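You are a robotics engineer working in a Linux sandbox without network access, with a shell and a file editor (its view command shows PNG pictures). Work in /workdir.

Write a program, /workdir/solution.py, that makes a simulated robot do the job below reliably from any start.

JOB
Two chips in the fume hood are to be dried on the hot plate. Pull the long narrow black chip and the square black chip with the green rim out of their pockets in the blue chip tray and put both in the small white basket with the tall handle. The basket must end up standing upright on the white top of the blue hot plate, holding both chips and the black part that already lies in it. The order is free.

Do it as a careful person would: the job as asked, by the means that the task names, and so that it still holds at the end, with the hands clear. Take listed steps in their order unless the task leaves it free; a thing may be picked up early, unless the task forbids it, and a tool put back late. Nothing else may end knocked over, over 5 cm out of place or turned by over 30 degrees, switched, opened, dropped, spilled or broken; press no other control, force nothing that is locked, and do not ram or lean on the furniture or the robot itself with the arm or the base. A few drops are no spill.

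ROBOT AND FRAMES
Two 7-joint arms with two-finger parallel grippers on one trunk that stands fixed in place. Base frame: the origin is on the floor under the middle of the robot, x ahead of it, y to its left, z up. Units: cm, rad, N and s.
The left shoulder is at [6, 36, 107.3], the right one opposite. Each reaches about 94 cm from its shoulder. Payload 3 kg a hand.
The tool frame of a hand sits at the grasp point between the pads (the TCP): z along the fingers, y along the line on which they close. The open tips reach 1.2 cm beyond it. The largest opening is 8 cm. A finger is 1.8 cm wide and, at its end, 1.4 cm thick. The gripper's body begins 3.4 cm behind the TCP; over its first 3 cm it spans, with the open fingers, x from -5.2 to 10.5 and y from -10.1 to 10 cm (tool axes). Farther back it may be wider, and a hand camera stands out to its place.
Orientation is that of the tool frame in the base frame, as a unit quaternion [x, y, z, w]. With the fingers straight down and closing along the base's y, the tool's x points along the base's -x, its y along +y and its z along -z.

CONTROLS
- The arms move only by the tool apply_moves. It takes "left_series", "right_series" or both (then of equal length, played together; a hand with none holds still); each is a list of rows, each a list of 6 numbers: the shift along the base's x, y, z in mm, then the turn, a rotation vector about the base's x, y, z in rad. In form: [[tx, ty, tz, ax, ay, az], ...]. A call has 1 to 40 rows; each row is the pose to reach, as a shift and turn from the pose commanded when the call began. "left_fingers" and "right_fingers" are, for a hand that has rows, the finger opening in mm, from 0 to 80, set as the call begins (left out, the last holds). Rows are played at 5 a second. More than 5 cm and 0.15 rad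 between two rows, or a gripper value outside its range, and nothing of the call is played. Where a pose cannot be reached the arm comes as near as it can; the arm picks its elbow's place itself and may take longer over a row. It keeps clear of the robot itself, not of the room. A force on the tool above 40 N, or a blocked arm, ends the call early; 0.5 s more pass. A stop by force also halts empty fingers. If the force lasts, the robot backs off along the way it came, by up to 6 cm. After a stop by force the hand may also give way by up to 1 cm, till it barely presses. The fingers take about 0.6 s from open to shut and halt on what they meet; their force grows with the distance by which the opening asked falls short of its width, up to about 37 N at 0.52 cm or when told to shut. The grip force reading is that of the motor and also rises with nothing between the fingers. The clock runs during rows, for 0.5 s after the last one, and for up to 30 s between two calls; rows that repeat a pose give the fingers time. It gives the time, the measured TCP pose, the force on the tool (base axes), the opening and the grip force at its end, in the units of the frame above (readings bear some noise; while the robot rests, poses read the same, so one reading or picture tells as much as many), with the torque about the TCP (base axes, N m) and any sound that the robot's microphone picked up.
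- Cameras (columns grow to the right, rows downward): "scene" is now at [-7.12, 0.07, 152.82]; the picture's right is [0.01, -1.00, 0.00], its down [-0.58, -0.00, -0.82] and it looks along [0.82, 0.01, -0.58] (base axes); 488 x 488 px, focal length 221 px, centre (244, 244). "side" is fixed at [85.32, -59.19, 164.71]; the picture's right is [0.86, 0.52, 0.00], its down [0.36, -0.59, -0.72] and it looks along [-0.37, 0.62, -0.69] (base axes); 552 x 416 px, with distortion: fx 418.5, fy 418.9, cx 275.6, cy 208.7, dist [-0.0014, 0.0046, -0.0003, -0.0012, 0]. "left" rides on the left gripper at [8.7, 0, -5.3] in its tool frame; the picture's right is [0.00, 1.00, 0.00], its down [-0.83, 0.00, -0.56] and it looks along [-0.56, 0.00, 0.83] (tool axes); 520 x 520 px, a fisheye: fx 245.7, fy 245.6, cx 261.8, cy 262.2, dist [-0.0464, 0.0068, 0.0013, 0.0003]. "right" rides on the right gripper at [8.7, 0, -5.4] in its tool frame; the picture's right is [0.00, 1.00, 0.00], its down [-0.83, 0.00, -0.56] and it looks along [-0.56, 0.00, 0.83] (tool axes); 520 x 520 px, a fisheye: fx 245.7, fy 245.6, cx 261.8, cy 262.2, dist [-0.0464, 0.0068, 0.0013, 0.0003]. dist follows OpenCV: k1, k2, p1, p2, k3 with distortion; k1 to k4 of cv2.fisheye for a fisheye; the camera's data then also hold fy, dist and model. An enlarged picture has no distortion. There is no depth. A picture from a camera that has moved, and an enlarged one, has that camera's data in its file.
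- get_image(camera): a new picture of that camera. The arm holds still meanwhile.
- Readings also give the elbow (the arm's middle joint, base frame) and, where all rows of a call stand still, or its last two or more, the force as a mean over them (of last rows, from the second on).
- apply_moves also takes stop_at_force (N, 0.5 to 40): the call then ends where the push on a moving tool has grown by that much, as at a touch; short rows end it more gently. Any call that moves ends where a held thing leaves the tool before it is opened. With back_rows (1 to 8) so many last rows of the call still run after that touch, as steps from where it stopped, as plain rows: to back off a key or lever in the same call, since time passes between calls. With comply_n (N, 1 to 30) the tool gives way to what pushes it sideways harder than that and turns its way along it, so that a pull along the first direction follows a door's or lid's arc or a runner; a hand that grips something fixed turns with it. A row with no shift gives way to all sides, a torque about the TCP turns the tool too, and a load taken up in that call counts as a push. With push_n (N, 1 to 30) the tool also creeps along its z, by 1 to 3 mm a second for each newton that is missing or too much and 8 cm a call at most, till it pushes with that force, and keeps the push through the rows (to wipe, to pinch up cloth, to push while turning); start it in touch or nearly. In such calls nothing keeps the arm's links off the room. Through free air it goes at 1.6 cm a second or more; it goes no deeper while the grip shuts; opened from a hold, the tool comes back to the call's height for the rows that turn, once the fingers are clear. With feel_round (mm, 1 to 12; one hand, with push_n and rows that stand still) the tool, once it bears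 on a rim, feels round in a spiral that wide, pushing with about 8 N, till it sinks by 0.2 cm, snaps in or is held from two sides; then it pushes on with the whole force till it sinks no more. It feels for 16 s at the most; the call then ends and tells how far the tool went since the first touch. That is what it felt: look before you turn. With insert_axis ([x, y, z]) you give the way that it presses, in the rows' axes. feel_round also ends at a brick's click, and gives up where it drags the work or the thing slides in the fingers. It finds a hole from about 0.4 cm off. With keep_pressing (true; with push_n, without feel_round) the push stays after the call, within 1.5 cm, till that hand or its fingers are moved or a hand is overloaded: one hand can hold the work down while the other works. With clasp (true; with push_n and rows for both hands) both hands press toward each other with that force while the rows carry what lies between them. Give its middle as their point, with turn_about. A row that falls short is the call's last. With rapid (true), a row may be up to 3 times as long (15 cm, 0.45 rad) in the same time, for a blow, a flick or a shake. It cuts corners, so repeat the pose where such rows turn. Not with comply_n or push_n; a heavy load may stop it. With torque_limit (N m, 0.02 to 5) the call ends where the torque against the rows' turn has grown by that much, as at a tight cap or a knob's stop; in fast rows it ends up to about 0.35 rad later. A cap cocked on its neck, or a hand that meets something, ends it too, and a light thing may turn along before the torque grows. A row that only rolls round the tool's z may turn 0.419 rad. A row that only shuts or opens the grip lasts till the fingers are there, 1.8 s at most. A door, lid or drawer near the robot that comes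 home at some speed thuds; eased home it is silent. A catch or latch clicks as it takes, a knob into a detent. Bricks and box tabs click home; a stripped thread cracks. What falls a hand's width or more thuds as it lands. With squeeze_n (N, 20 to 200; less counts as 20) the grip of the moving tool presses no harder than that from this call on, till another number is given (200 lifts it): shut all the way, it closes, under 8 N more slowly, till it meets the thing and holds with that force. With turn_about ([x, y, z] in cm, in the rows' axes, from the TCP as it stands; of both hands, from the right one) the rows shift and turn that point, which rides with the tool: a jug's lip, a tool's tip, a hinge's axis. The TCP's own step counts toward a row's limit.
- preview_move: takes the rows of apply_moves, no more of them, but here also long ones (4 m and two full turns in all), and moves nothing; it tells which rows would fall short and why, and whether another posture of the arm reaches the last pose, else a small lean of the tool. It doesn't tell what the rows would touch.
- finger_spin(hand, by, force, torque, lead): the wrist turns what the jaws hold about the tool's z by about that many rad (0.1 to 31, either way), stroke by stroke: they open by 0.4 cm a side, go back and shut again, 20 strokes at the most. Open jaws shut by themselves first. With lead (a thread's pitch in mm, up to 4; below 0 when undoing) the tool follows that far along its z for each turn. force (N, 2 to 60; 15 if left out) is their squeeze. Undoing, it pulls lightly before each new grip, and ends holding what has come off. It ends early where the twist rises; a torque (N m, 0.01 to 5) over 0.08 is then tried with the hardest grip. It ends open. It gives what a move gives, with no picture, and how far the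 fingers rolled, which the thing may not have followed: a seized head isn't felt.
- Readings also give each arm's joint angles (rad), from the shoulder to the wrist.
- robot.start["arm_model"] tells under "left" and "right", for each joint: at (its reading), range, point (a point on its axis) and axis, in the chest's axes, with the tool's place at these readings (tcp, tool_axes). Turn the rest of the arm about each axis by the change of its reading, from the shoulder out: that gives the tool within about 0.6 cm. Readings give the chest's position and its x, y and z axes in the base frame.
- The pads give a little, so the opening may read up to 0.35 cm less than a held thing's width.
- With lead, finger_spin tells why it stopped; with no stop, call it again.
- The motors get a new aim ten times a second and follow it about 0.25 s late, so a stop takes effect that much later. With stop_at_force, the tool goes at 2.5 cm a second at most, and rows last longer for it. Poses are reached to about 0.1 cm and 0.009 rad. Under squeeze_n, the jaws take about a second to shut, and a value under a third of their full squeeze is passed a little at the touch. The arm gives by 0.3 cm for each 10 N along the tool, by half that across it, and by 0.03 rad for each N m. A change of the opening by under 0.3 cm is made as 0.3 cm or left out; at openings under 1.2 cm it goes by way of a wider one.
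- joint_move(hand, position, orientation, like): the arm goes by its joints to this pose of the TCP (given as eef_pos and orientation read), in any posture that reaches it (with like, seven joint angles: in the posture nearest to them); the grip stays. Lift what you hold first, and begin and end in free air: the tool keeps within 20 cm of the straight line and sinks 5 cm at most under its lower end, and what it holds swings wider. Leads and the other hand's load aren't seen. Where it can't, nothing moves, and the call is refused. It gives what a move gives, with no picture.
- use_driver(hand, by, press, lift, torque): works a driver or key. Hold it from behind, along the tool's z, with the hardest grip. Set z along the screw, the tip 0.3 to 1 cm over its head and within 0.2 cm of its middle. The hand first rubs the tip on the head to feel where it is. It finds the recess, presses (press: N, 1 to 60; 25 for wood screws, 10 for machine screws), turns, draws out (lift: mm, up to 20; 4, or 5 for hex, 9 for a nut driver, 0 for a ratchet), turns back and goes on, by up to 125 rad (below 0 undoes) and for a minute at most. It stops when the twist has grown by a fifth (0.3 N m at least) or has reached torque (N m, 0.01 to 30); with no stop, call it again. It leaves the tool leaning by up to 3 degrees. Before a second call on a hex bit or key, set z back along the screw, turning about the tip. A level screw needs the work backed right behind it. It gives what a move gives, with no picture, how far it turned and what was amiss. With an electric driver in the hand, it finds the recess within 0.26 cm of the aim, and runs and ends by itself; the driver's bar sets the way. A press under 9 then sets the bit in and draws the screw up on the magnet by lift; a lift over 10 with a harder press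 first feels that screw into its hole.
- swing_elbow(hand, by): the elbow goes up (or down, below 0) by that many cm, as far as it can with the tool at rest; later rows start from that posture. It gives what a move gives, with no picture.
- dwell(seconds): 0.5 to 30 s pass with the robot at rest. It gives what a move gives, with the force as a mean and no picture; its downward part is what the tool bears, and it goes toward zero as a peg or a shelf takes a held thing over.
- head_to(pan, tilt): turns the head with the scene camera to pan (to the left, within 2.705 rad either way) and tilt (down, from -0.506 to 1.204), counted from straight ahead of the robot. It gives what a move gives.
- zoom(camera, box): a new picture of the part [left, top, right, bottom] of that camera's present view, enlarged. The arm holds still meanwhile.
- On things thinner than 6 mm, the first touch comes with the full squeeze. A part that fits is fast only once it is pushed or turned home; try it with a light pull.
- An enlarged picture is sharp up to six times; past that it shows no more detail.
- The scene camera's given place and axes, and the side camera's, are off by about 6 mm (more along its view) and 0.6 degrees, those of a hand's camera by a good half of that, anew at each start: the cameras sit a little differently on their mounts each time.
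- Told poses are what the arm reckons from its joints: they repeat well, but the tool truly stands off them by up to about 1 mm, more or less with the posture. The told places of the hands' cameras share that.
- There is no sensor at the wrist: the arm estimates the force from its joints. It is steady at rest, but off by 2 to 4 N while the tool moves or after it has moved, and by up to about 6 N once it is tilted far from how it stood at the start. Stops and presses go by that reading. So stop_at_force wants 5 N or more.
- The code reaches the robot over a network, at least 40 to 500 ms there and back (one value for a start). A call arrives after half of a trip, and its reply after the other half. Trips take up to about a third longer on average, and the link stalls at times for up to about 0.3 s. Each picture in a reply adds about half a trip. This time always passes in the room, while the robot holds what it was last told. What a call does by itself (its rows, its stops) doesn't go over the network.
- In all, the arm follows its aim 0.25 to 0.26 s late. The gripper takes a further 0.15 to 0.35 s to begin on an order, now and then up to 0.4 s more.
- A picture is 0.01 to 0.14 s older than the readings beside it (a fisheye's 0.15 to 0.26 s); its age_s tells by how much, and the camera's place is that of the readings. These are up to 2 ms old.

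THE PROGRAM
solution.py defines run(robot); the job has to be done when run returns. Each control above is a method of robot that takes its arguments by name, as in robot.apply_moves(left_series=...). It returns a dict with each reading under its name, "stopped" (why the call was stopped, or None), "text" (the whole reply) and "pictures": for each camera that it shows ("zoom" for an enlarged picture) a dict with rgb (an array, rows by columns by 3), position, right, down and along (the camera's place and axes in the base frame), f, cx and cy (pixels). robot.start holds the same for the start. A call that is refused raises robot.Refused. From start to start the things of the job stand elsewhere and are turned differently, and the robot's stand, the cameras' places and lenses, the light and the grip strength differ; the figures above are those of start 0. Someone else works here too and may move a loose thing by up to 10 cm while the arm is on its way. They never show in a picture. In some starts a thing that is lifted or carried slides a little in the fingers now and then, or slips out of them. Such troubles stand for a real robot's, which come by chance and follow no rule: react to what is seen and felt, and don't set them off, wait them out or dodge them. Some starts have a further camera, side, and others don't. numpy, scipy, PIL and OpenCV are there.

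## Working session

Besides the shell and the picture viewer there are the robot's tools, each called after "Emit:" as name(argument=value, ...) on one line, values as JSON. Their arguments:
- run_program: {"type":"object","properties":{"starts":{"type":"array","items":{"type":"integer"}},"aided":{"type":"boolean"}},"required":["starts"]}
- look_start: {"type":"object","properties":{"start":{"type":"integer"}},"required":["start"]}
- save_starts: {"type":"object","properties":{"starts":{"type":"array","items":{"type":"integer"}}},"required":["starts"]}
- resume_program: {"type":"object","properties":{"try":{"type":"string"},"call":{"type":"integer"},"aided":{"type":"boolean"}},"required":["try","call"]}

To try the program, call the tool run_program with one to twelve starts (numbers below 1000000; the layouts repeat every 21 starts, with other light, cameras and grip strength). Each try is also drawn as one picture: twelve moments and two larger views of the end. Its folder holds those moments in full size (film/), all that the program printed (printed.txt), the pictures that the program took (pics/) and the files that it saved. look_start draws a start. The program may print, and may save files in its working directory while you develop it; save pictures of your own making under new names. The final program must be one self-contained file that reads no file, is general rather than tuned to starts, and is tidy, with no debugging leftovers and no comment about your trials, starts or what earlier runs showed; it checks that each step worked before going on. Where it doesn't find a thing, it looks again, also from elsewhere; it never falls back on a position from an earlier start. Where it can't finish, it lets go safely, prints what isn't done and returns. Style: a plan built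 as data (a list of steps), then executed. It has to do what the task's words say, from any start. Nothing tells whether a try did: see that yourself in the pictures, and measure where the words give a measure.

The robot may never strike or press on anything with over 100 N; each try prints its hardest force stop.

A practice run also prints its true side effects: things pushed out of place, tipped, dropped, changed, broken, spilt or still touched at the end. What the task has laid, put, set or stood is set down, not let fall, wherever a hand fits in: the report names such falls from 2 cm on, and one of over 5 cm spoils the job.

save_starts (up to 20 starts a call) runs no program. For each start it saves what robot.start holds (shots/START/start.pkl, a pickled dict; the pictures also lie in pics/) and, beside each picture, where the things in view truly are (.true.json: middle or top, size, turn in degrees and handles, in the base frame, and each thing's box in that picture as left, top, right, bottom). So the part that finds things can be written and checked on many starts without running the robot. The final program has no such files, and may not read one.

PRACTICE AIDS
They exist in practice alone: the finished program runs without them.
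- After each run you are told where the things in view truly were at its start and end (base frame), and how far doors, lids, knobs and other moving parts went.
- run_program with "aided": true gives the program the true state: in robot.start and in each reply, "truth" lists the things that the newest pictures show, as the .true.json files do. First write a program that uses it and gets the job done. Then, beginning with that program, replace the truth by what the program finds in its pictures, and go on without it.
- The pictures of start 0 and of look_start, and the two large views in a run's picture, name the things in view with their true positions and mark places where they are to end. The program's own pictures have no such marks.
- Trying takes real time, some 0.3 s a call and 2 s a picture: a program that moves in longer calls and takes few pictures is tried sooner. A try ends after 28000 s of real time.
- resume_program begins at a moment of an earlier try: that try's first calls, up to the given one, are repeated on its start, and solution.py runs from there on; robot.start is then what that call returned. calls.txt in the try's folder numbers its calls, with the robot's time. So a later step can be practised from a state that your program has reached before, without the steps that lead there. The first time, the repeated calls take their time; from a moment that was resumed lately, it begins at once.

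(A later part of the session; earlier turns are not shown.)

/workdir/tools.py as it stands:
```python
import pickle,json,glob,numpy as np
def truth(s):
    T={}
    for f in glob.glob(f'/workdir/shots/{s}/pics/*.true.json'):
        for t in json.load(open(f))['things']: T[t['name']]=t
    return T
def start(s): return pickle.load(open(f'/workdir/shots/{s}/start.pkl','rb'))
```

View /workdir/pics/sheet_scene.png

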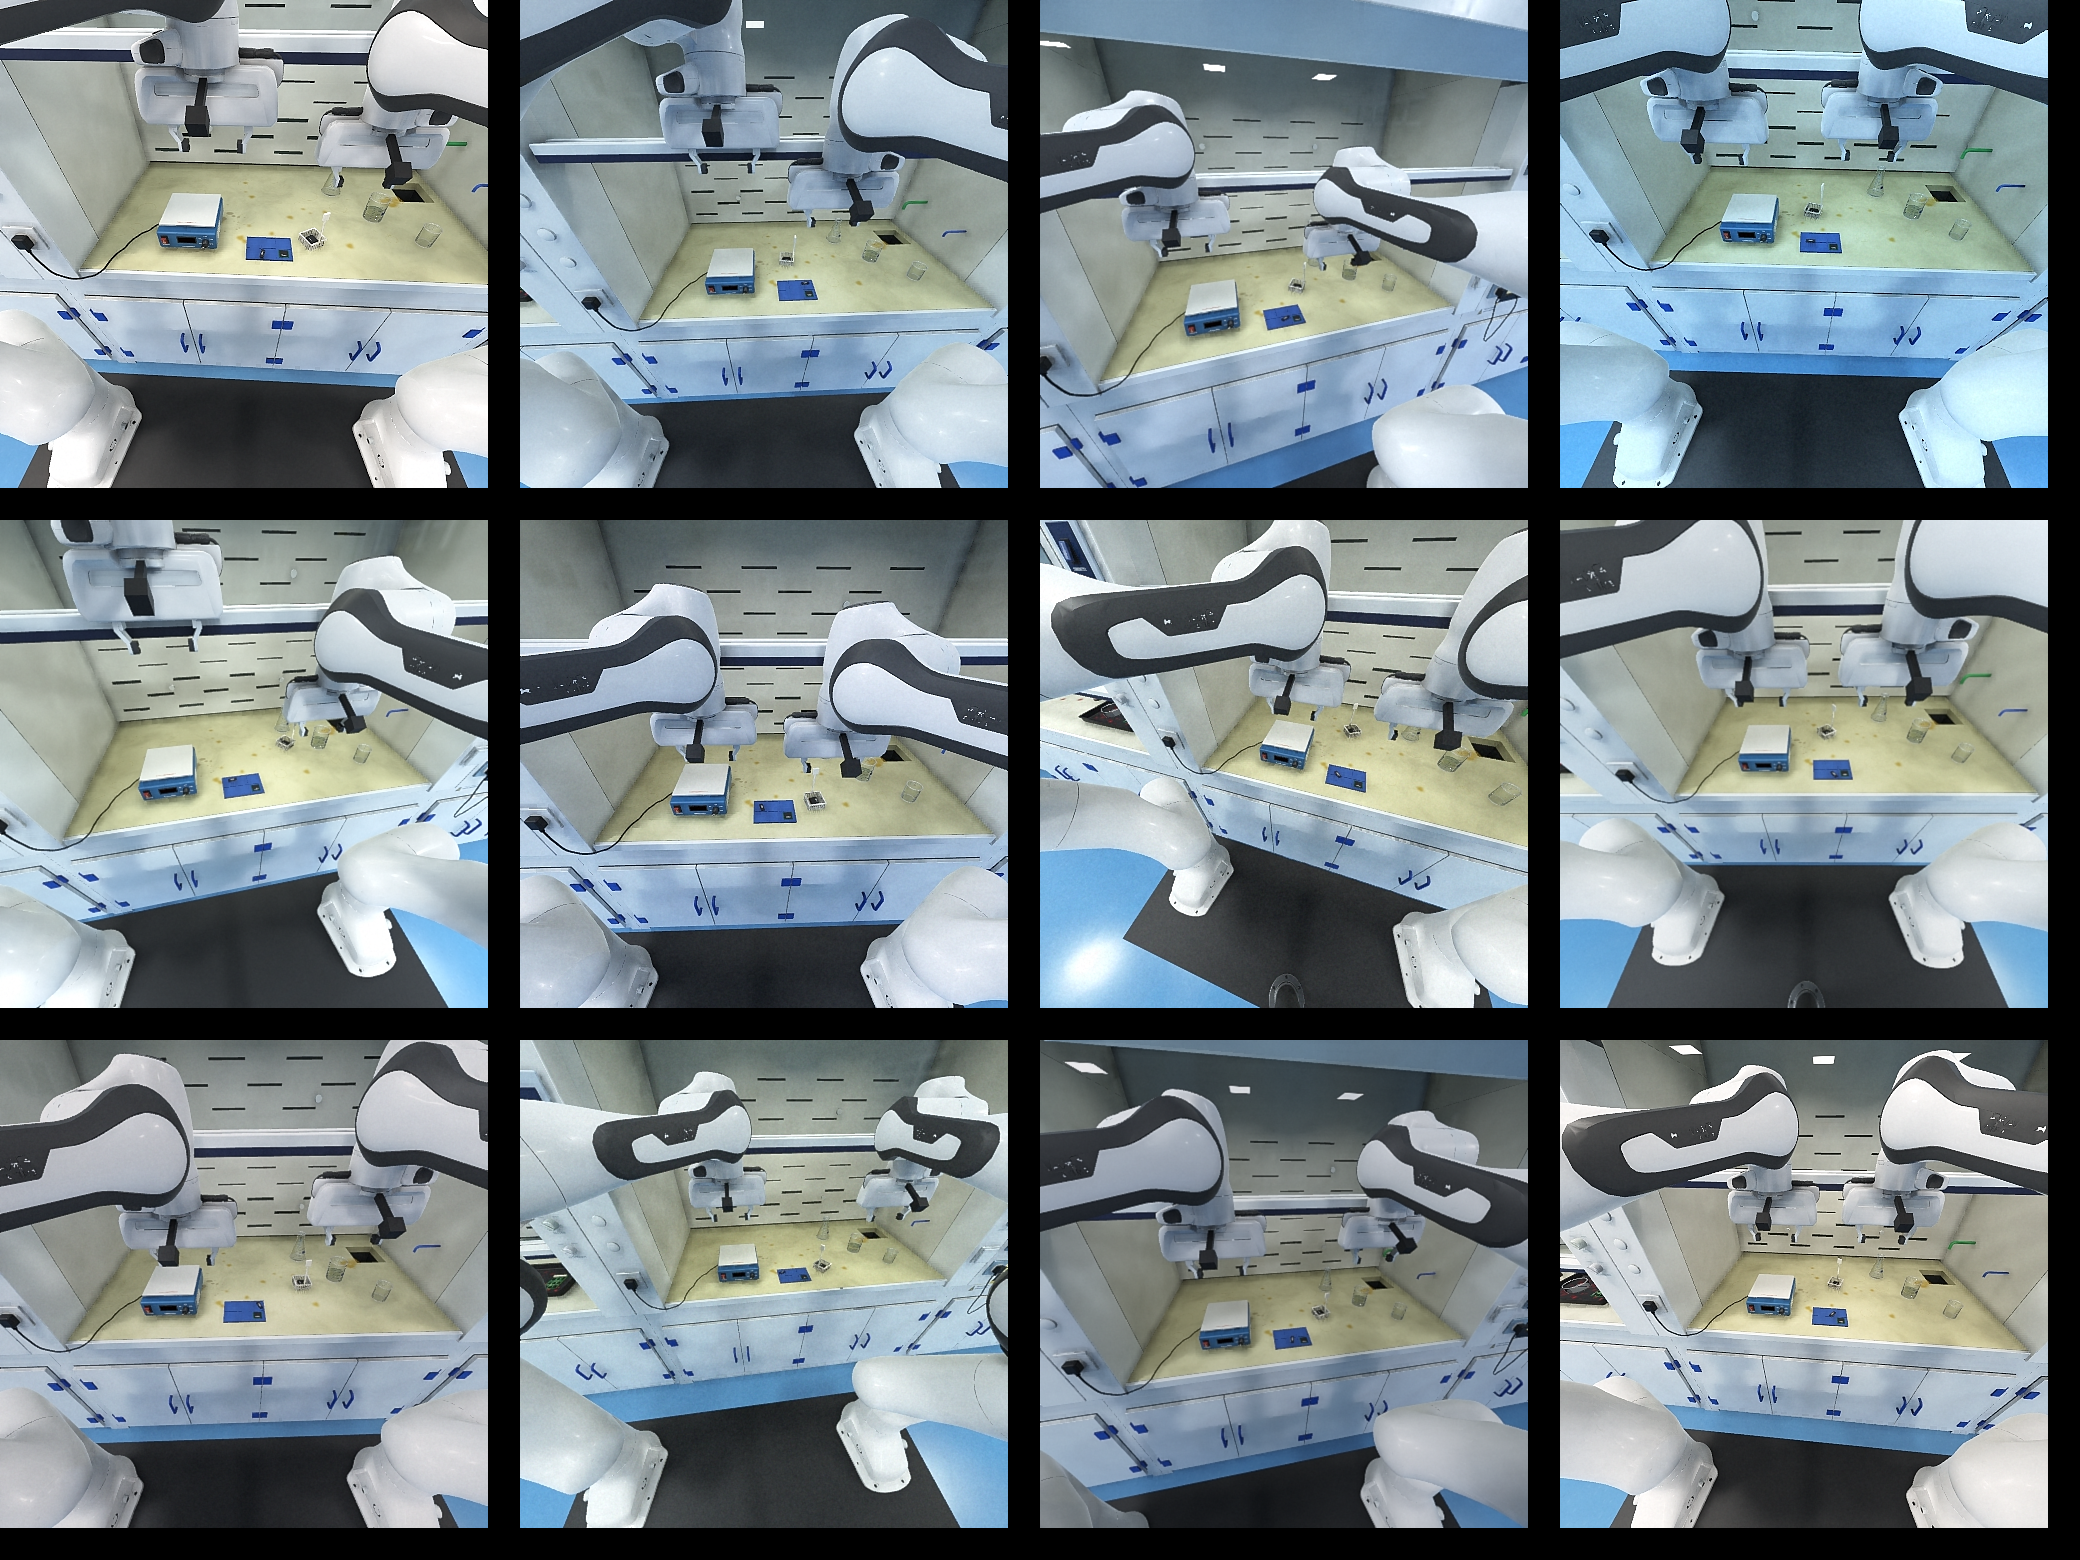

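View /workdir/pics/sheet_side.png

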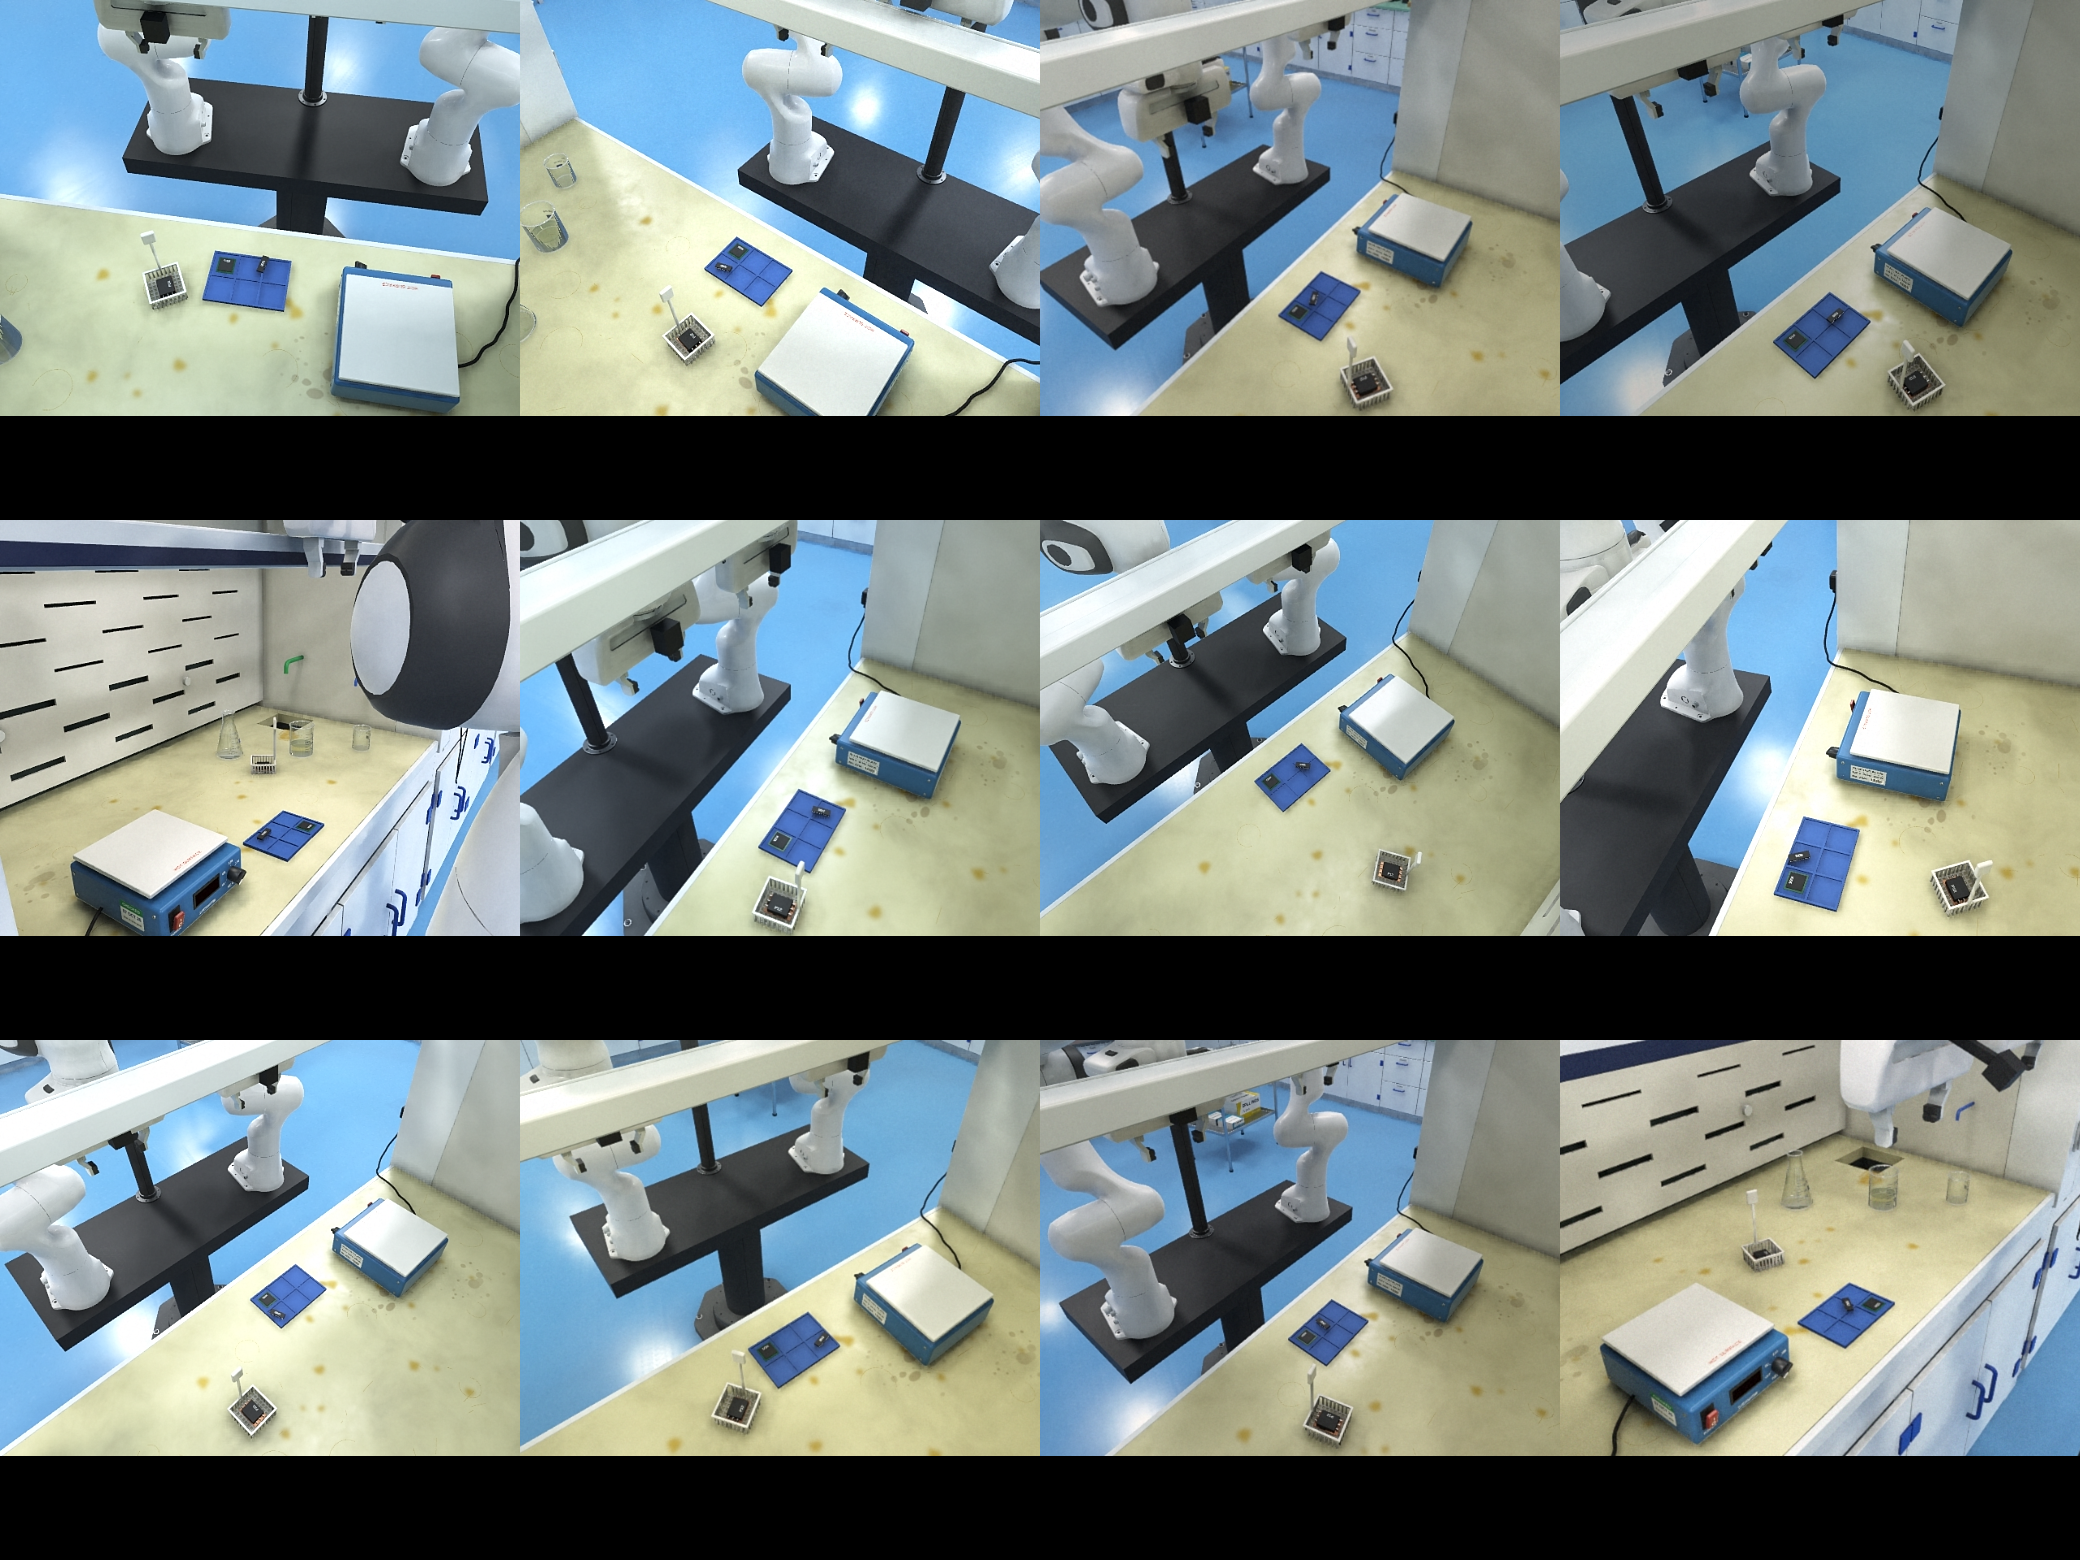

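```bash
cd /workdir; cat > lib0.py <<'E'
import numpy as np, cv2, pickle
from scipy.spatial.transform import Rotation as Rot
DOWN=np.array([[-1.,0,0],[0,1,0],[0,0,-1]])
def Rz(a): return Rot.from_rotvec([0,0,np.radians(a)]).as_matrix()
def Ry(a): return Rot.from_rotvec([0,np.radians(a),0]).as_matrix()
def Rx(a): return Rot.from_rotvec([np.radians(a),0,0]).as_matrix()
class X:
    def __init__(s,robot):
        s.r=robot; s.last=robot.start; s.n=0
        s.p={h:np.array(s.last[h+'_eef_pos']) for h in('left','right')}
        s.R={h:Rot.from_quat(s.last[h+'_orientation']).as_matrix() for h in('left','right')}
        s.T={}; s.upd(robot.start)
    def upd(s,r):
        s.last=r
        t=r.get('truth')
        if t:
            if isinstance(t,dict): t=t.get('things',t)
            for x in t: s.T[x['name']]=x
    def go(s,h,p,R=None,step=3.0,astep=0.12,fingers=None,hold=0,say=True,**kw):
        p=np.array(p,float); R=s.R[h] if R is None else R
        d=p-s.p[h]; rv=Rot.from_matrix(R@s.R[h].T).as_rotvec()
        n=max(1,int(np.ceil(max(np.linalg.norm(d)/step,np.linalg.norm(rv)/astep))))
        n=min(n,40-hold)
        rows=[list(d*10*(i+1)/n)+list(rv*(i+1)/n) for i in range(n)]
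        rows+= [rows[-1]]*hold
        a={h+'_series':rows}
        if fingers is not None: a[h+'_fingers']=fingers
        r=s.r.apply_moves(**a,**kw); s.upd(r)
        if r['stopped']:
            s.p[h]=np.array(r[h+'_eef_pos']); s.R[h]=Rot.from_quat(r[h+'_orientation']).as_matrix()
        else: s.p[h]=p; s.R[h]=R
        if say: print('go',h,p.round(2),'->',r[h+'_eef_pos'],'F',r[h+'_wrist_force'],'w',r[h+'_gripper_width'],'g',r[h+'_grasp_force'],'el',r[h+'_elbow'],'q',r[h+'_joint angles'],'stop',r['stopped'],'pics',list(r.get('pictures',{})))
        return r
    def pic(s,c):
        r=s.r.get_image(camera=c); s.upd(r); return r['pictures'][c]
    def zoom(s,c,box):
        r=s.r.zoom(camera=c,box=[int(b) for b in box]); s.upd(r); return r['pictures']['zoom']
    def zoom_at(s,c,P,half):
        im=s.pic(c); u=proj(im,np.array([P]))[0]
        return s.zoom(c,[u[0]-half,u[1]-half,u[0]+half,u[1]+half])
def proj(c,P):
    d=np.asarray(P,float)-c['position']
    x,y,z=d@c['right'],d@c['down'],d@c['along']
    if c.get('model')=='fisheye':
        r=np.hypot(x,y); t=np.arctan2(r,z); k=c['dist']
        td=t*(1+k[0]*t**2+k[1]*t**4+k[2]*t**6+k[3]*t**8); a=td/np.maximum(r,1e-9)
    else: a=1/z
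    return np.stack([c['cx']+c['f']*x*a,c['cy']+c.get('fy',c['f'])*y*a],-1)
E
cat lib0.py > solution.py; cat >> solution.py <<'E'
def run(robot):
    x=X(robot)
    print(type(robot.start['truth']), [m for m in dir(robot) if not m.startswith('_')])
    T=x.T
    tray=np.array(T['chip tray']['centre']); b=np.array(T['dipping basket']['centre']); g=np.array(T['ball grid chip']['centre']); l=np.array(T['long chip']['centre'])
    x.zoom_at('side',b,50)
    x.zoom_at('side',tray,45)
    r=x.go('left',[36,30,120],DOWN)
    print(r['text'])
    x.go('right',[38,-10,108],DOWN)
    x.go('right',[tray[0],tray[1],100],DOWN)
    z=x.zoom_at('right',tray,130)
    print({k:(v if k!='rgb' else v.shape) for k,v in z.items()})
    print(x.last['text'])
    x.zoom_at('right',g,45)
    x.zoom_at('right',l,45)
    x.go('right',[g[0],g[1],92],DOWN,fingers=40)
    x.zoom_at('right',g,100)
    x.zoom_at('side',g+[0,0,3],35)
    x.zoom_at('scene',g+[0,0,3],40)
    x.go('right',[g[0]-3,g[1],108],DOWN,fingers=80)
    x.go('right',[b[0]-12,b[1],108],DOWN)
    x.zoom_at('right',b,130)
    x.zoom_at('right',b-[0,0,6],50)
    x.zoom_at('scene',b,40)
E
```

```text
(no output)
```

Emit:
run_program(starts=[0], aided=true)

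```text
start 0: the program ran to its end; ended at 20 s after 28 calls; force stops 0; side effects: none; picture: runs/003_start0/film.png
truly, at the start (base frame, cm): long chip middle [62.7, -7.2, 88.5], turned -35.0 degrees; dipping basket middle [65.6, -30.6, 95.2], turned -19.0 degrees; ball grid chip middle [57.5, -11.0, 88.1], turned -90.0 degrees; blue hot plate top top [70.0, 22.0, 97.0], turned -90.0 degrees; blue hot plate heat dial middle [56.7, 15.6, 92.2], turned to 0.0 degrees (shut 0.0, open 240.0); blue hot plate power switch middle [57.2, 29.4, 92.5], turned to -13.0 degrees (shut -13.0, open 13.0); chip tray middle [60.0, -6.0, 87.8], turned -90.0 degrees; blue hot plate middle [69.0, 22.0, 92.2], turned -90.0 degrees
truly, at the end (base frame, cm): long chip middle [62.7, -7.2, 88.5], turned -35.0 degrees; dipping basket middle [65.6, -30.6, 95.2], turned -19.0 degrees; ball grid chip middle [57.5, -11.0, 88.1], turned -90.0 degrees; blue hot plate top top [70.0, 22.0, 97.0], turned -90.0 degrees; power module middle [65.5, -30.6, 88.6], turned -19.0 degrees; chip tray middle [60.0, -6.0, 87.8], turned -90.0 degrees; blue hot plate power switch middle [57.2, 29.4, 92.5], turned to -13.0 degrees (shut -13.0, open 13.0); beaker middle [80.0, -48.0, 92.3], turned -90.0 degrees; blue hot plate plug middle [44.8, 62.4, 103.0], turned -90.0 degrees; blue hot plate heat dial middle [56.7, 15.6, 92.2], turned to 0.0 degrees (shut 0.0, open 240.0); beaker middle [66.0, -62.0, 91.1], turned -60.0 degrees; blue hot plate cord middle [54.0, 48.3, 89.6]; blue hot plate middle [69.0, 22.0, 92.2], turned -90.0 degrees
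truly, parts that move: blue hot plate heat dial turns from 0 (shut) to 240 (open) degrees: 0 at the start, 0 to 0 on the way, 0 at the end; blue hot plate power switch turns from -13 (shut) to 13 (open) degrees: -13 at the start, -13 to -13 on the way, -13 at the end
<class 'list'> ['Refused', 'start']
go left [ 36.  30. 120.] -> [36.03, 30.05, 119.96] F [0.8, 0.1, -1.5] w 8.0 g 0.1 el [-10.0, 42.6, 135.01] q [0.342, -0.812, -0.101, 2.447, -0.07, 1.504, 0.276] stop None pics []
time: 3.4
left_eef_pos: [36.03, 30.05, 119.96]
left_orientation: [0.0, 1.0, -0.002, 0.0]
left_wrist_force: [0.8, 0.1, -1.5]
left_wrist_torque: [0.08, -0.14, -0.06]
left_gripper_width: 8.0
left_grasp_force: 0.1
left_joint angles: [0.342, -0.812, -0.101, 2.447, -0.07, 1.504, 0.276]
left_elbow: [-10.0, 42.6, 135.01]
right_eef_pos: [37.83, -30.3, 131.42]
right_orientation: [0.0, 1.0, 0.0, 0.002]
right_wrist_force: [0.0, -2.5, 1.6]
right_wrist_torque: [0.22, 0.2, 0.1]
right_gripper_width: 8.0
right_grasp_force: 0.1
right_joint angles: [0.047, -0.665, 0.079, 2.058, 0.049, 1.744, 0.117]
right_elbow: [-7.01, -35.98, 137.19]
left joints allow a turn about the tool's z of: [5.061, -3.142]
chest position: [0.01, -0.01, 107.29]
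chest axes: [[1.0, 0.0, -0.0001], [0.0, 1.0, 0.0001], [0.0001, -0.0001, 1.0]]
head pan, tilt: [0.007, 0.614]
go right [ 38. -10. 108.] -> [37.96, -9.98, 107.92] F [1.3, 0.1, 1.6] w 8.0 g 0.0 el [-2.49, -33.49, 138.7] q [0.161, -0.475, 0.482, 2.477, 0.237, 1.103, 0.489] stop None pics []
go right [ 60.  -6. 100.] -> [60.0, -5.95, 99.98] F [-1.9, -0.9, 0.9] w 8.0 g 0.1 el [22.28, -31.02, 135.12] q [0.08, 0.311, 0.464, 1.883, -0.162, 0.99, 0.613] stop None pics []
{'position': array([ 51.33,  -5.98, 105.34]), 'right': array([-0.0021,  1.    , -0.0011]), 'down': array([0.8281, 0.0024, 0.5605]), 'along': array([ 5.605e-01,  3.000e-04, -8.281e-01]), 'f': 347.6, 'cx': 262.0, 'cy': 340.5, 'age_s': 0.25, 'rgb': (520, 520, 3)}
1.41 times; it has an f, cx and cy of its own
go right [ 57.5 -11.   92. ] -> [57.49, -10.99, 92.0] F [-0.4, -0.8, 0.8] w 4.0 g 0.2 el [22.4, -32.01, 135.31] q [0.033, 0.3, 0.426, 2.126, -0.178, 0.75, 0.571] stop None pics []
go right [ 54.5 -11.  108. ] -> [54.46, -10.97, 108.0] F [-0.1, 0.0, 1.0] w 8.0 g 0.1 el [12.92, -32.19, 139.0] q [0.014, -0.014, 0.461, 2.059, 0.007, 1.094, 0.469] stop None pics []
go right [ 53.6 -30.6 108. ] -> [53.62, -30.58, 107.99] F [1.0, -0.8, -0.8] w 8.0 g 0.0 el [7.41, -34.31, 139.88] q [-0.131, -0.215, 0.232, 2.281, 0.058, 1.072, 0.066] stop None pics []
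```

```bash
cd /workdir; ls runs/003_start0 runs/003_start0/pics; cat runs/003_start0/calls.txt | cut -c1-200; cat > sheet.py <<'E'
import sys,glob
from PIL import Image,ImageDraw
out=sys.argv[1]; cols=int(sys.argv[2]); fs=sys.argv[3:]
S=520
W=Image.new('RGB',(S*cols,S*((len(fs)+cols-1)//cols)))
for i,f in enumerate(fs):
    im=Image.open(f).convert('RGB'); im.thumbnail((S,S)); ImageDraw.Draw(im).text((3,3),'/'.join(f.split('/')[-3:]),fill=(255,0,0)); W.paste(im,((i%cols)*S,(i//cols)*S))
W.save(out)
E
python3 sheet.py pics/a.png 3 runs/003_start0/pics/*zoom*.png
```

```text
runs/003_start0:
calls.txt
film
film.png
pics
printed.txt
solution.py

runs/003_start0/pics:
000_left.json
000_left.png
000_right.json
000_right.png
000_scene.json
000_scene.png
000_side.json
000_side.png
001_side.json
001_side.png
002_zoom.json
002_zoom.png
003_side.json
003_side.png
004_zoom.json
004_zoom.png
009_right.json
009_right.png
010_zoom.json
010_zoom.png
011_right.json
011_right.png
012_zoom.json
012_zoom.png
013_right.json
013_right.png
014_zoom.json
014_zoom.png
017_right.json
017_right.png
018_zoom.json
018_zoom.png
019_side.json
019_side.png
020_zoom.json
020_zoom.png
021_scene.json
021_scene.png
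022_zoom.json
022_zoom.png
025_right.json
025_right.png
026_zoom.json
026_zoom.png
027_right.json
027_right.png
029_zoom.json
029_zoom.png
030_scene.json
030_scene.png
031_zoom.json
031_zoom.png
1 0.1 s get_image
2 0.4 s zoom
3 0.7 s get_image
4 1.0 s zoom
5 3.4 s apply_moves
6 6.3 s apply_moves
7 8.6 s apply_moves
8 8.8 s get_image
9 9.1 s zoom
10 9.4 s get_image
11 9.7 s zoom
12 10.0 s get_image
13 10.3 s zoom
14 11.9 s apply_moves
15 12.1 s get_image
16 12.4 s zoom
17 12.7 s get_image
18 13.0 s zoom
19 13.3 s get_image
20 13.6 s zoom
21 15.6 s apply_moves
22 17.7 s apply_moves
23 17.9 s get_image
24 18.2 s zoom
25 18.5 s get_image
26 18.8 s zoom
27 19.1 s get_image
28 19.4 s zoom
```

View /workdir/pics/a.png

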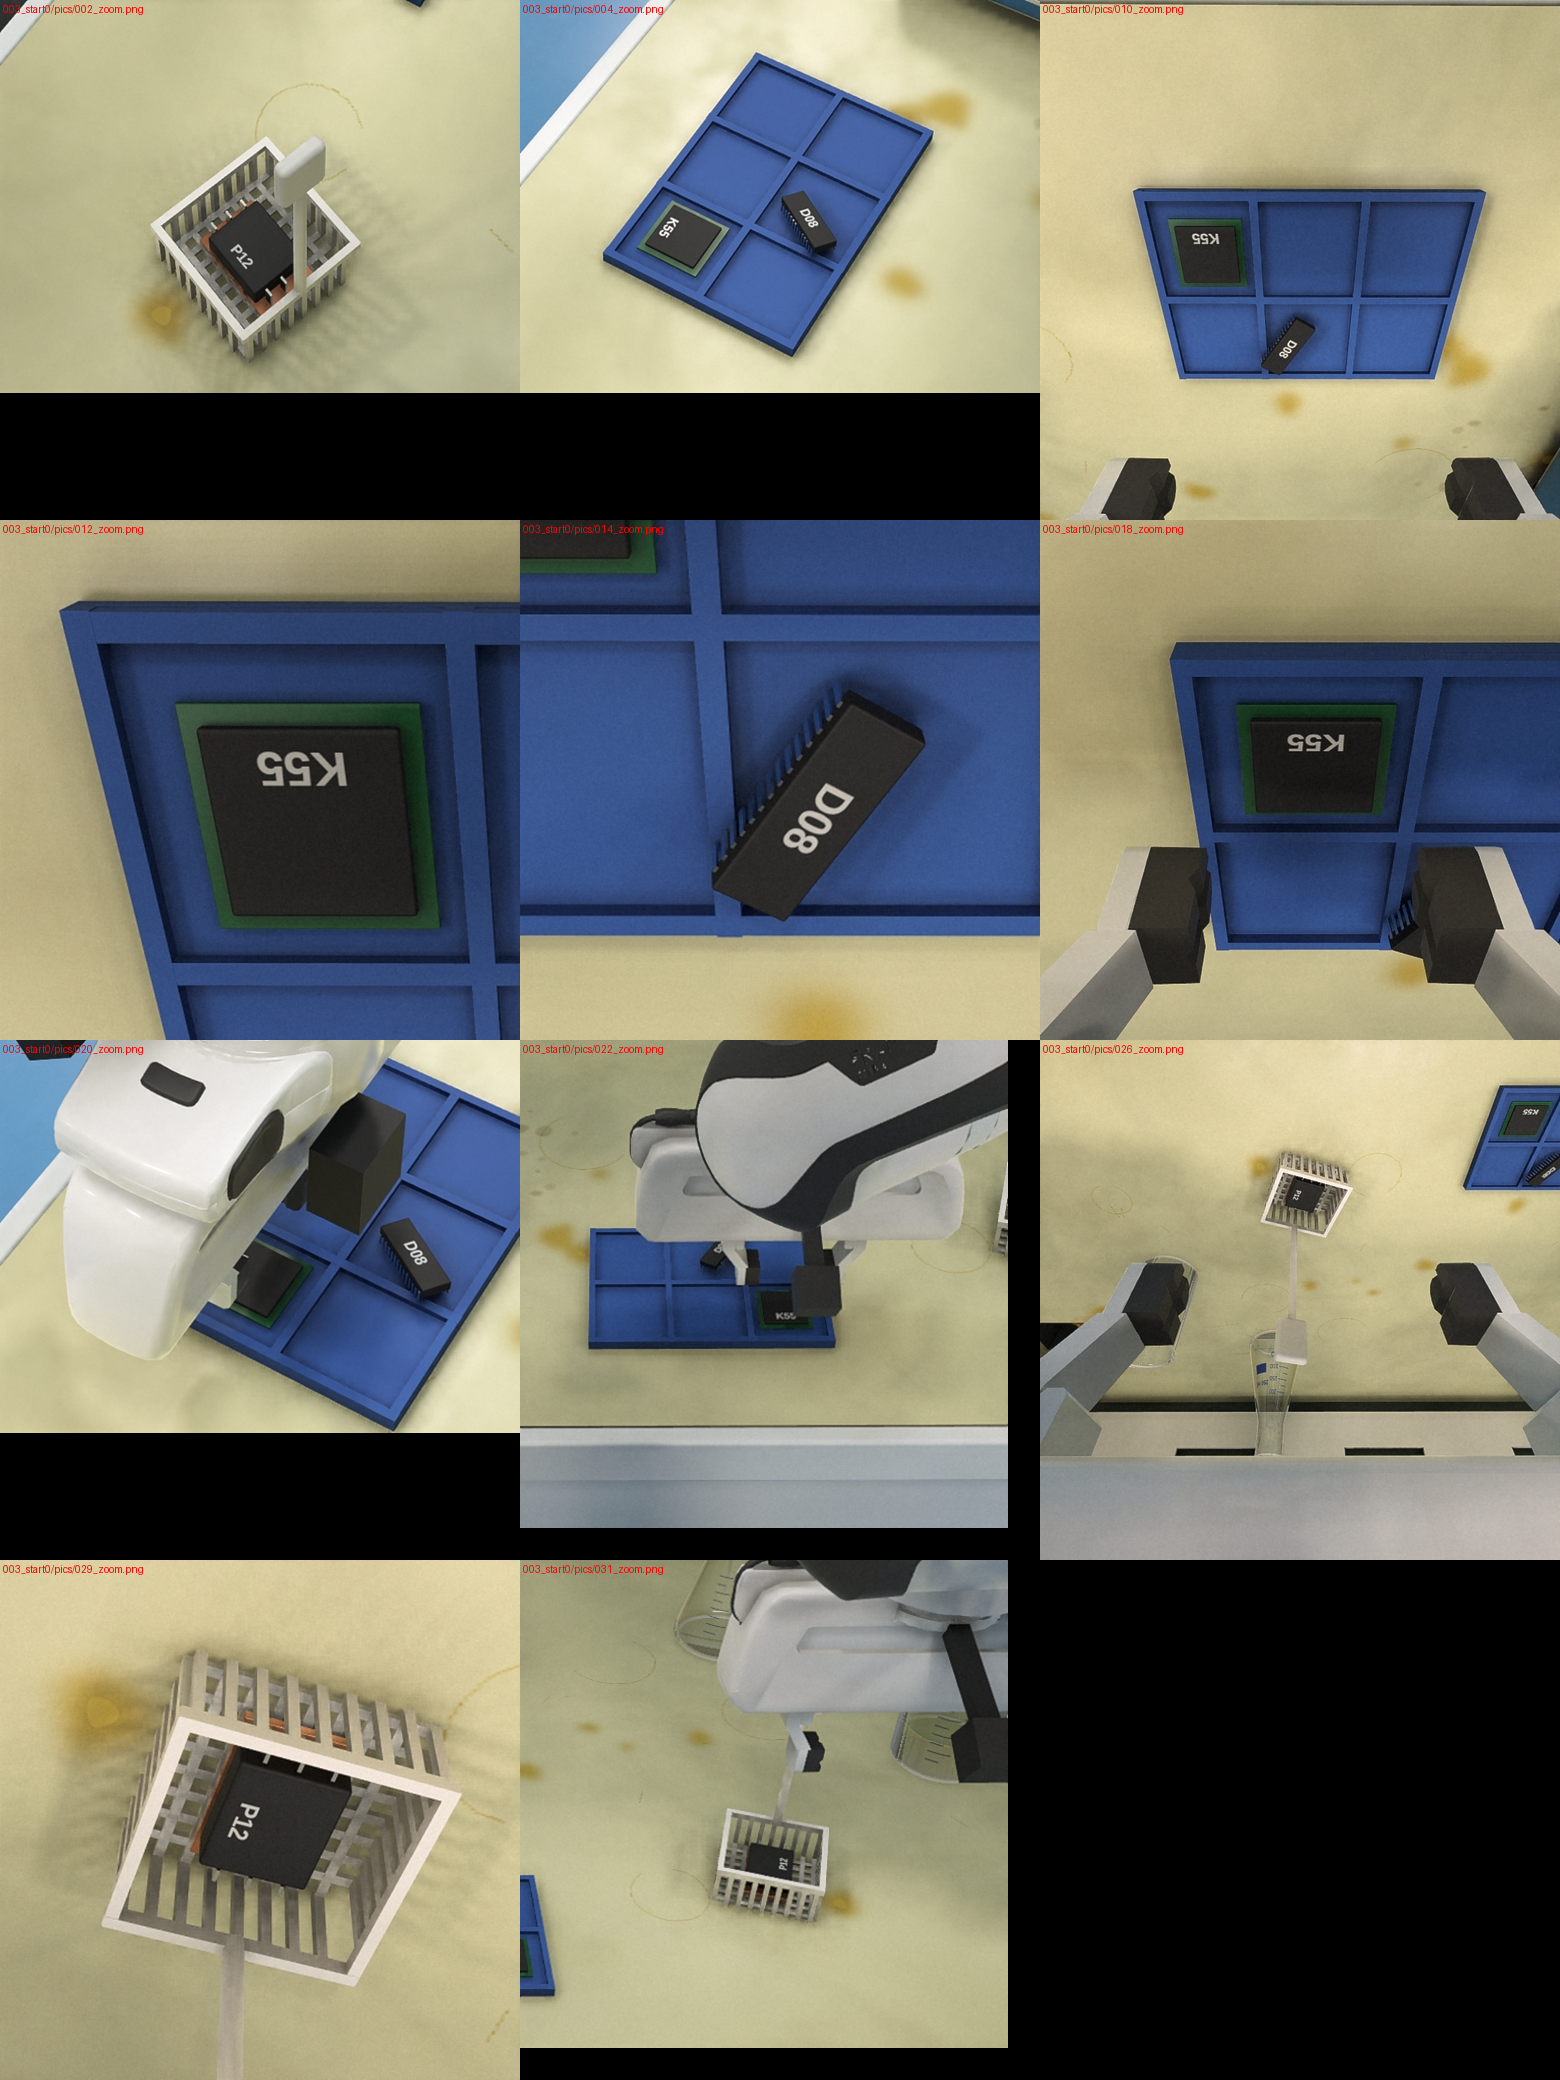

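```bash
cd /workdir; cat >> tools.py <<'E'
from PIL import Image
import cv2
def load(path):
    path=path.replace('.png','').replace('.json','')
    c=json.load(open(path+'.json'))
    c={k:(np.array(v) if isinstance(v,list) else v) for k,v in c.items()}
    c['rgb']=np.array(Image.open(path+'.png').convert('RGB')); return c
def ray(c,u):
    u=np.atleast_2d(np.array(u,float))
    x=(u[:,0]-c['cx'])/c['f']; y=(u[:,1]-c['cy'])/c.get('fy',c['f'])
    if c.get('model')=='fisheye':
        td=np.hypot(x,y); t=td.copy(); k=c['dist']
        for _ in range(8): t=td/(1+k[0]*t**2+k[1]*t**4+k[2]*t**6+k[3]*t**8)
        s=np.sin(t)/np.maximum(td,1e-9); v=np.stack([x*s,y*s,np.cos(t)],1)
    else: v=np.stack([x,y,np.ones_like(x)],1)
    d=v@np.array([c['right'],c['down'],c['along']]); return d/np.linalg.norm(d,axis=1)[:,None]
def onz(c,u,z):
    d=ray(c,u); return c['position']+d*((z-c['position'][2])/d[:,2])[:,None]
def tri(obs):
    A=np.zeros((3,3));b=np.zeros(3)
    for c,u in obs:
        d=ray(c,u)[0]; M=np.eye(3)-np.outer(d,d); A+=M;b+=M@c['position']
    return np.linalg.solve(A,b)
E
python3 -c "
from tools import *
np.set_printoptions(precision=2,suppress=True)
P='runs/003_start0/pics/'
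c=load(P+'012_zoom')
print('green',onz(c,[[176,183],[419,183],[439,407],[220,407]],88.1))
print('cap',onz(c,[[197,208],[400,208],[418,394],[233,394]],88.3))
print('pocket',onz(c,[[97,123],[446,123],[474,443],[170,443]],88.2))
print('outer',onz(c,[[60,90],[476,124],[474,465]],88.2))
c=load(P+'014_zoom')
print('long',onz(c,[[330,180],[405,222],[263,400],[193,368]],88.9))
c=load(P+'029_zoom');d=load(P+'002_zoom');s=552/520
for a,b in [([178,157],[152,224]),([461,234],[266,138]),([353,425],[360,243]),([103,364],[246,340])]:
    print(tri([(c,a),(d,np.array(b)*s)]))
e=load(P+'026_zoom')
print(tri([(e,[251,322]),(d,np.array([300,152])*s)]))
"
cat lib0.py > solution.py; cat >> solution.py <<'E'
def run(robot):
    x=X(robot)
    x.go('left',[30,36,120],DOWN)
    x.go('right',[30,-10,118],DOWN)
    robot.head_to(pan=-0.2,tilt=0.7)
    P=np.array([30,-5,118.])
    for yaw,f in((0,40),(90,40),(45,0)):
        R=Ry(-43)@Rz(yaw)@DOWN
        x.go('right',P,R,fingers=f,hold=5)
        x.zoom_at('scene',P-R[:,2]*8,80)
        x.zoom_at('scene',P-R[:,2]*1,25)
        x.zoom_at('right',P,70)
E
```

```text
green [[ 55.89 -12.49  88.1 ]
 [ 55.88  -8.95  88.1 ]
 [ 59.44  -8.97  88.1 ]
 [ 59.45 -12.53  88.1 ]]
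cap [[ 56.19 -12.18  88.3 ]
 [ 56.19  -9.23  88.3 ]
 [ 59.12  -9.25  88.3 ]
 [ 59.12 -12.2   88.3 ]]
pocket [[ 55.04 -13.38  88.2 ]
 [ 55.03  -8.48  88.2 ]
 [ 60.04  -8.43  88.2 ]
 [ 60.05 -13.44  88.2 ]]
outer [[ 54.61 -13.78  88.2 ]
 [ 55.04  -8.05  88.2 ]
 [ 60.44  -8.46  88.2 ]]
long [[61.   -6.29 88.9 ]
 [61.69 -5.23 88.9 ]
 [64.97 -7.36 88.9 ]
 [64.34 -8.41 88.9 ]]
[ 60.86 -32.65  91.35]
[ 63.05 -26.17  91.36]
[ 69.55 -28.4   91.39]
[ 67.45 -34.83  91.27]
[ 68.24 -31.49 103.57]
```

Emit:
run_program(starts=[13], aided=true)

```text
start 13: the program ran to its end; ended at 25 s after 24 calls; force stops 0; side effects: none; picture: runs/004_start13/film.png
truly, at the start (base frame, cm): long chip middle [63.1, -6.4, 88.3], turned -15.0 degrees; dipping basket middle [81.9, -34.2, 95.2], turned 11.0 degrees; ball grid chip middle [57.5, -16.0, 88.1], turned -90.0 degrees; blue hot plate top top [70.0, 17.0, 97.0], turned -90.0 degrees; blue hot plate heat dial middle [56.7, 10.6, 92.2], turned to 0.0 degrees (shut 0.0, open 240.0)
truly, at the end (base frame, cm): long chip middle [63.1, -6.4, 88.3], turned -15.0 degrees; dipping basket middle [81.9, -34.2, 95.2], turned 11.0 degrees; ball grid chip middle [57.5, -16.0, 88.1], turned -90.0 degrees; blue hot plate top top [70.0, 17.0, 97.0], turned -90.0 degrees; blue hot plate plug middle [44.8, 57.4, 103.0], turned -90.0 degrees; blue hot plate cord middle [54.0, 43.3, 89.6]; blue hot plate heat dial middle [56.7, 10.6, 92.2], turned to 0.0 degrees (shut 0.0, open 240.0); blue hot plate power switch middle [57.2, 24.4, 92.5], turned to -13.0 degrees (shut -13.0, open 13.0); chip tray middle [60.0, -11.0, 87.8], turned -90.0 degrees
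truly, parts that move: blue hot plate heat dial turns from 0 (shut) to 240 (open) degrees: 0 at the start, 0 to 0 on the way, 0 at the end; first fume hood nitrogen valve turns from 0 (shut) to 90 (open) degrees: 0 at the start, 0 to 0 on the way, 0 at the end; first fume hood water valve turns from 0 (shut) to 90 (open) degrees: 0 at the start, 0 to 0 on the way, 0 at the end; blue hot plate power switch turns from -13 (shut) to 13 (open) degrees: -13 at the start, -13 to -13 on the way, -13 at the end
go left [ 30.  36. 120.] -> [30.01, 35.98, 119.96] F [0.4, -1.5, 0.4] w 7.99 g 0.0 el [-15.51, 46.01, 129.8] q [0.365, -1.061, -0.208, 2.548, -0.18, 1.642, 0.246] stop None pics []
go right [ 30. -10. 118.] -> [30.02, -10.01, 118.02] F [0.5, -1.0, -0.4] w 7.99 g 0.1 el [-10.99, -34.6, 135.1] q [0.15, -0.764, 0.496, 2.386, 0.335, 1.464, 0.485] stop None pics []
go right [ 30.  -5. 118.] -> [30.04, -4.95, 117.97] F [0.4, -0.5, -0.5] w 4.0 g 0.0 el [-20.69, -33.62, 125.99] q [0.14, -1.126, 0.824, 2.655, 0.283, 0.841, 0.681] stop None pics []
go right [ 30.  -5. 118.] -> [30.02, -4.98, 118.0] F [1.3, 0.0, -0.9] w 4.0 g 0.2 el [-14.49, -40.8, 132.19] q [0.447, -0.906, 0.581, 2.658, -0.19, 0.827, -0.532] stop None pics []
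go right [ 30.  -5. 118.] -> [30.03, -4.98, 117.98] F [0.7, -1.3, -1.9] w 0.0 g 23.0 el [-17.9, -37.5, 129.58] q [0.29, -1.004, 0.71, 2.665, 0.028, 0.812, 0.087] stop None pics []
```

```bash
cd /workdir; python3 sheet.py pics/a.png 3 runs/004_start13/pics/*zoom*.png
```

```text
(no output)
```

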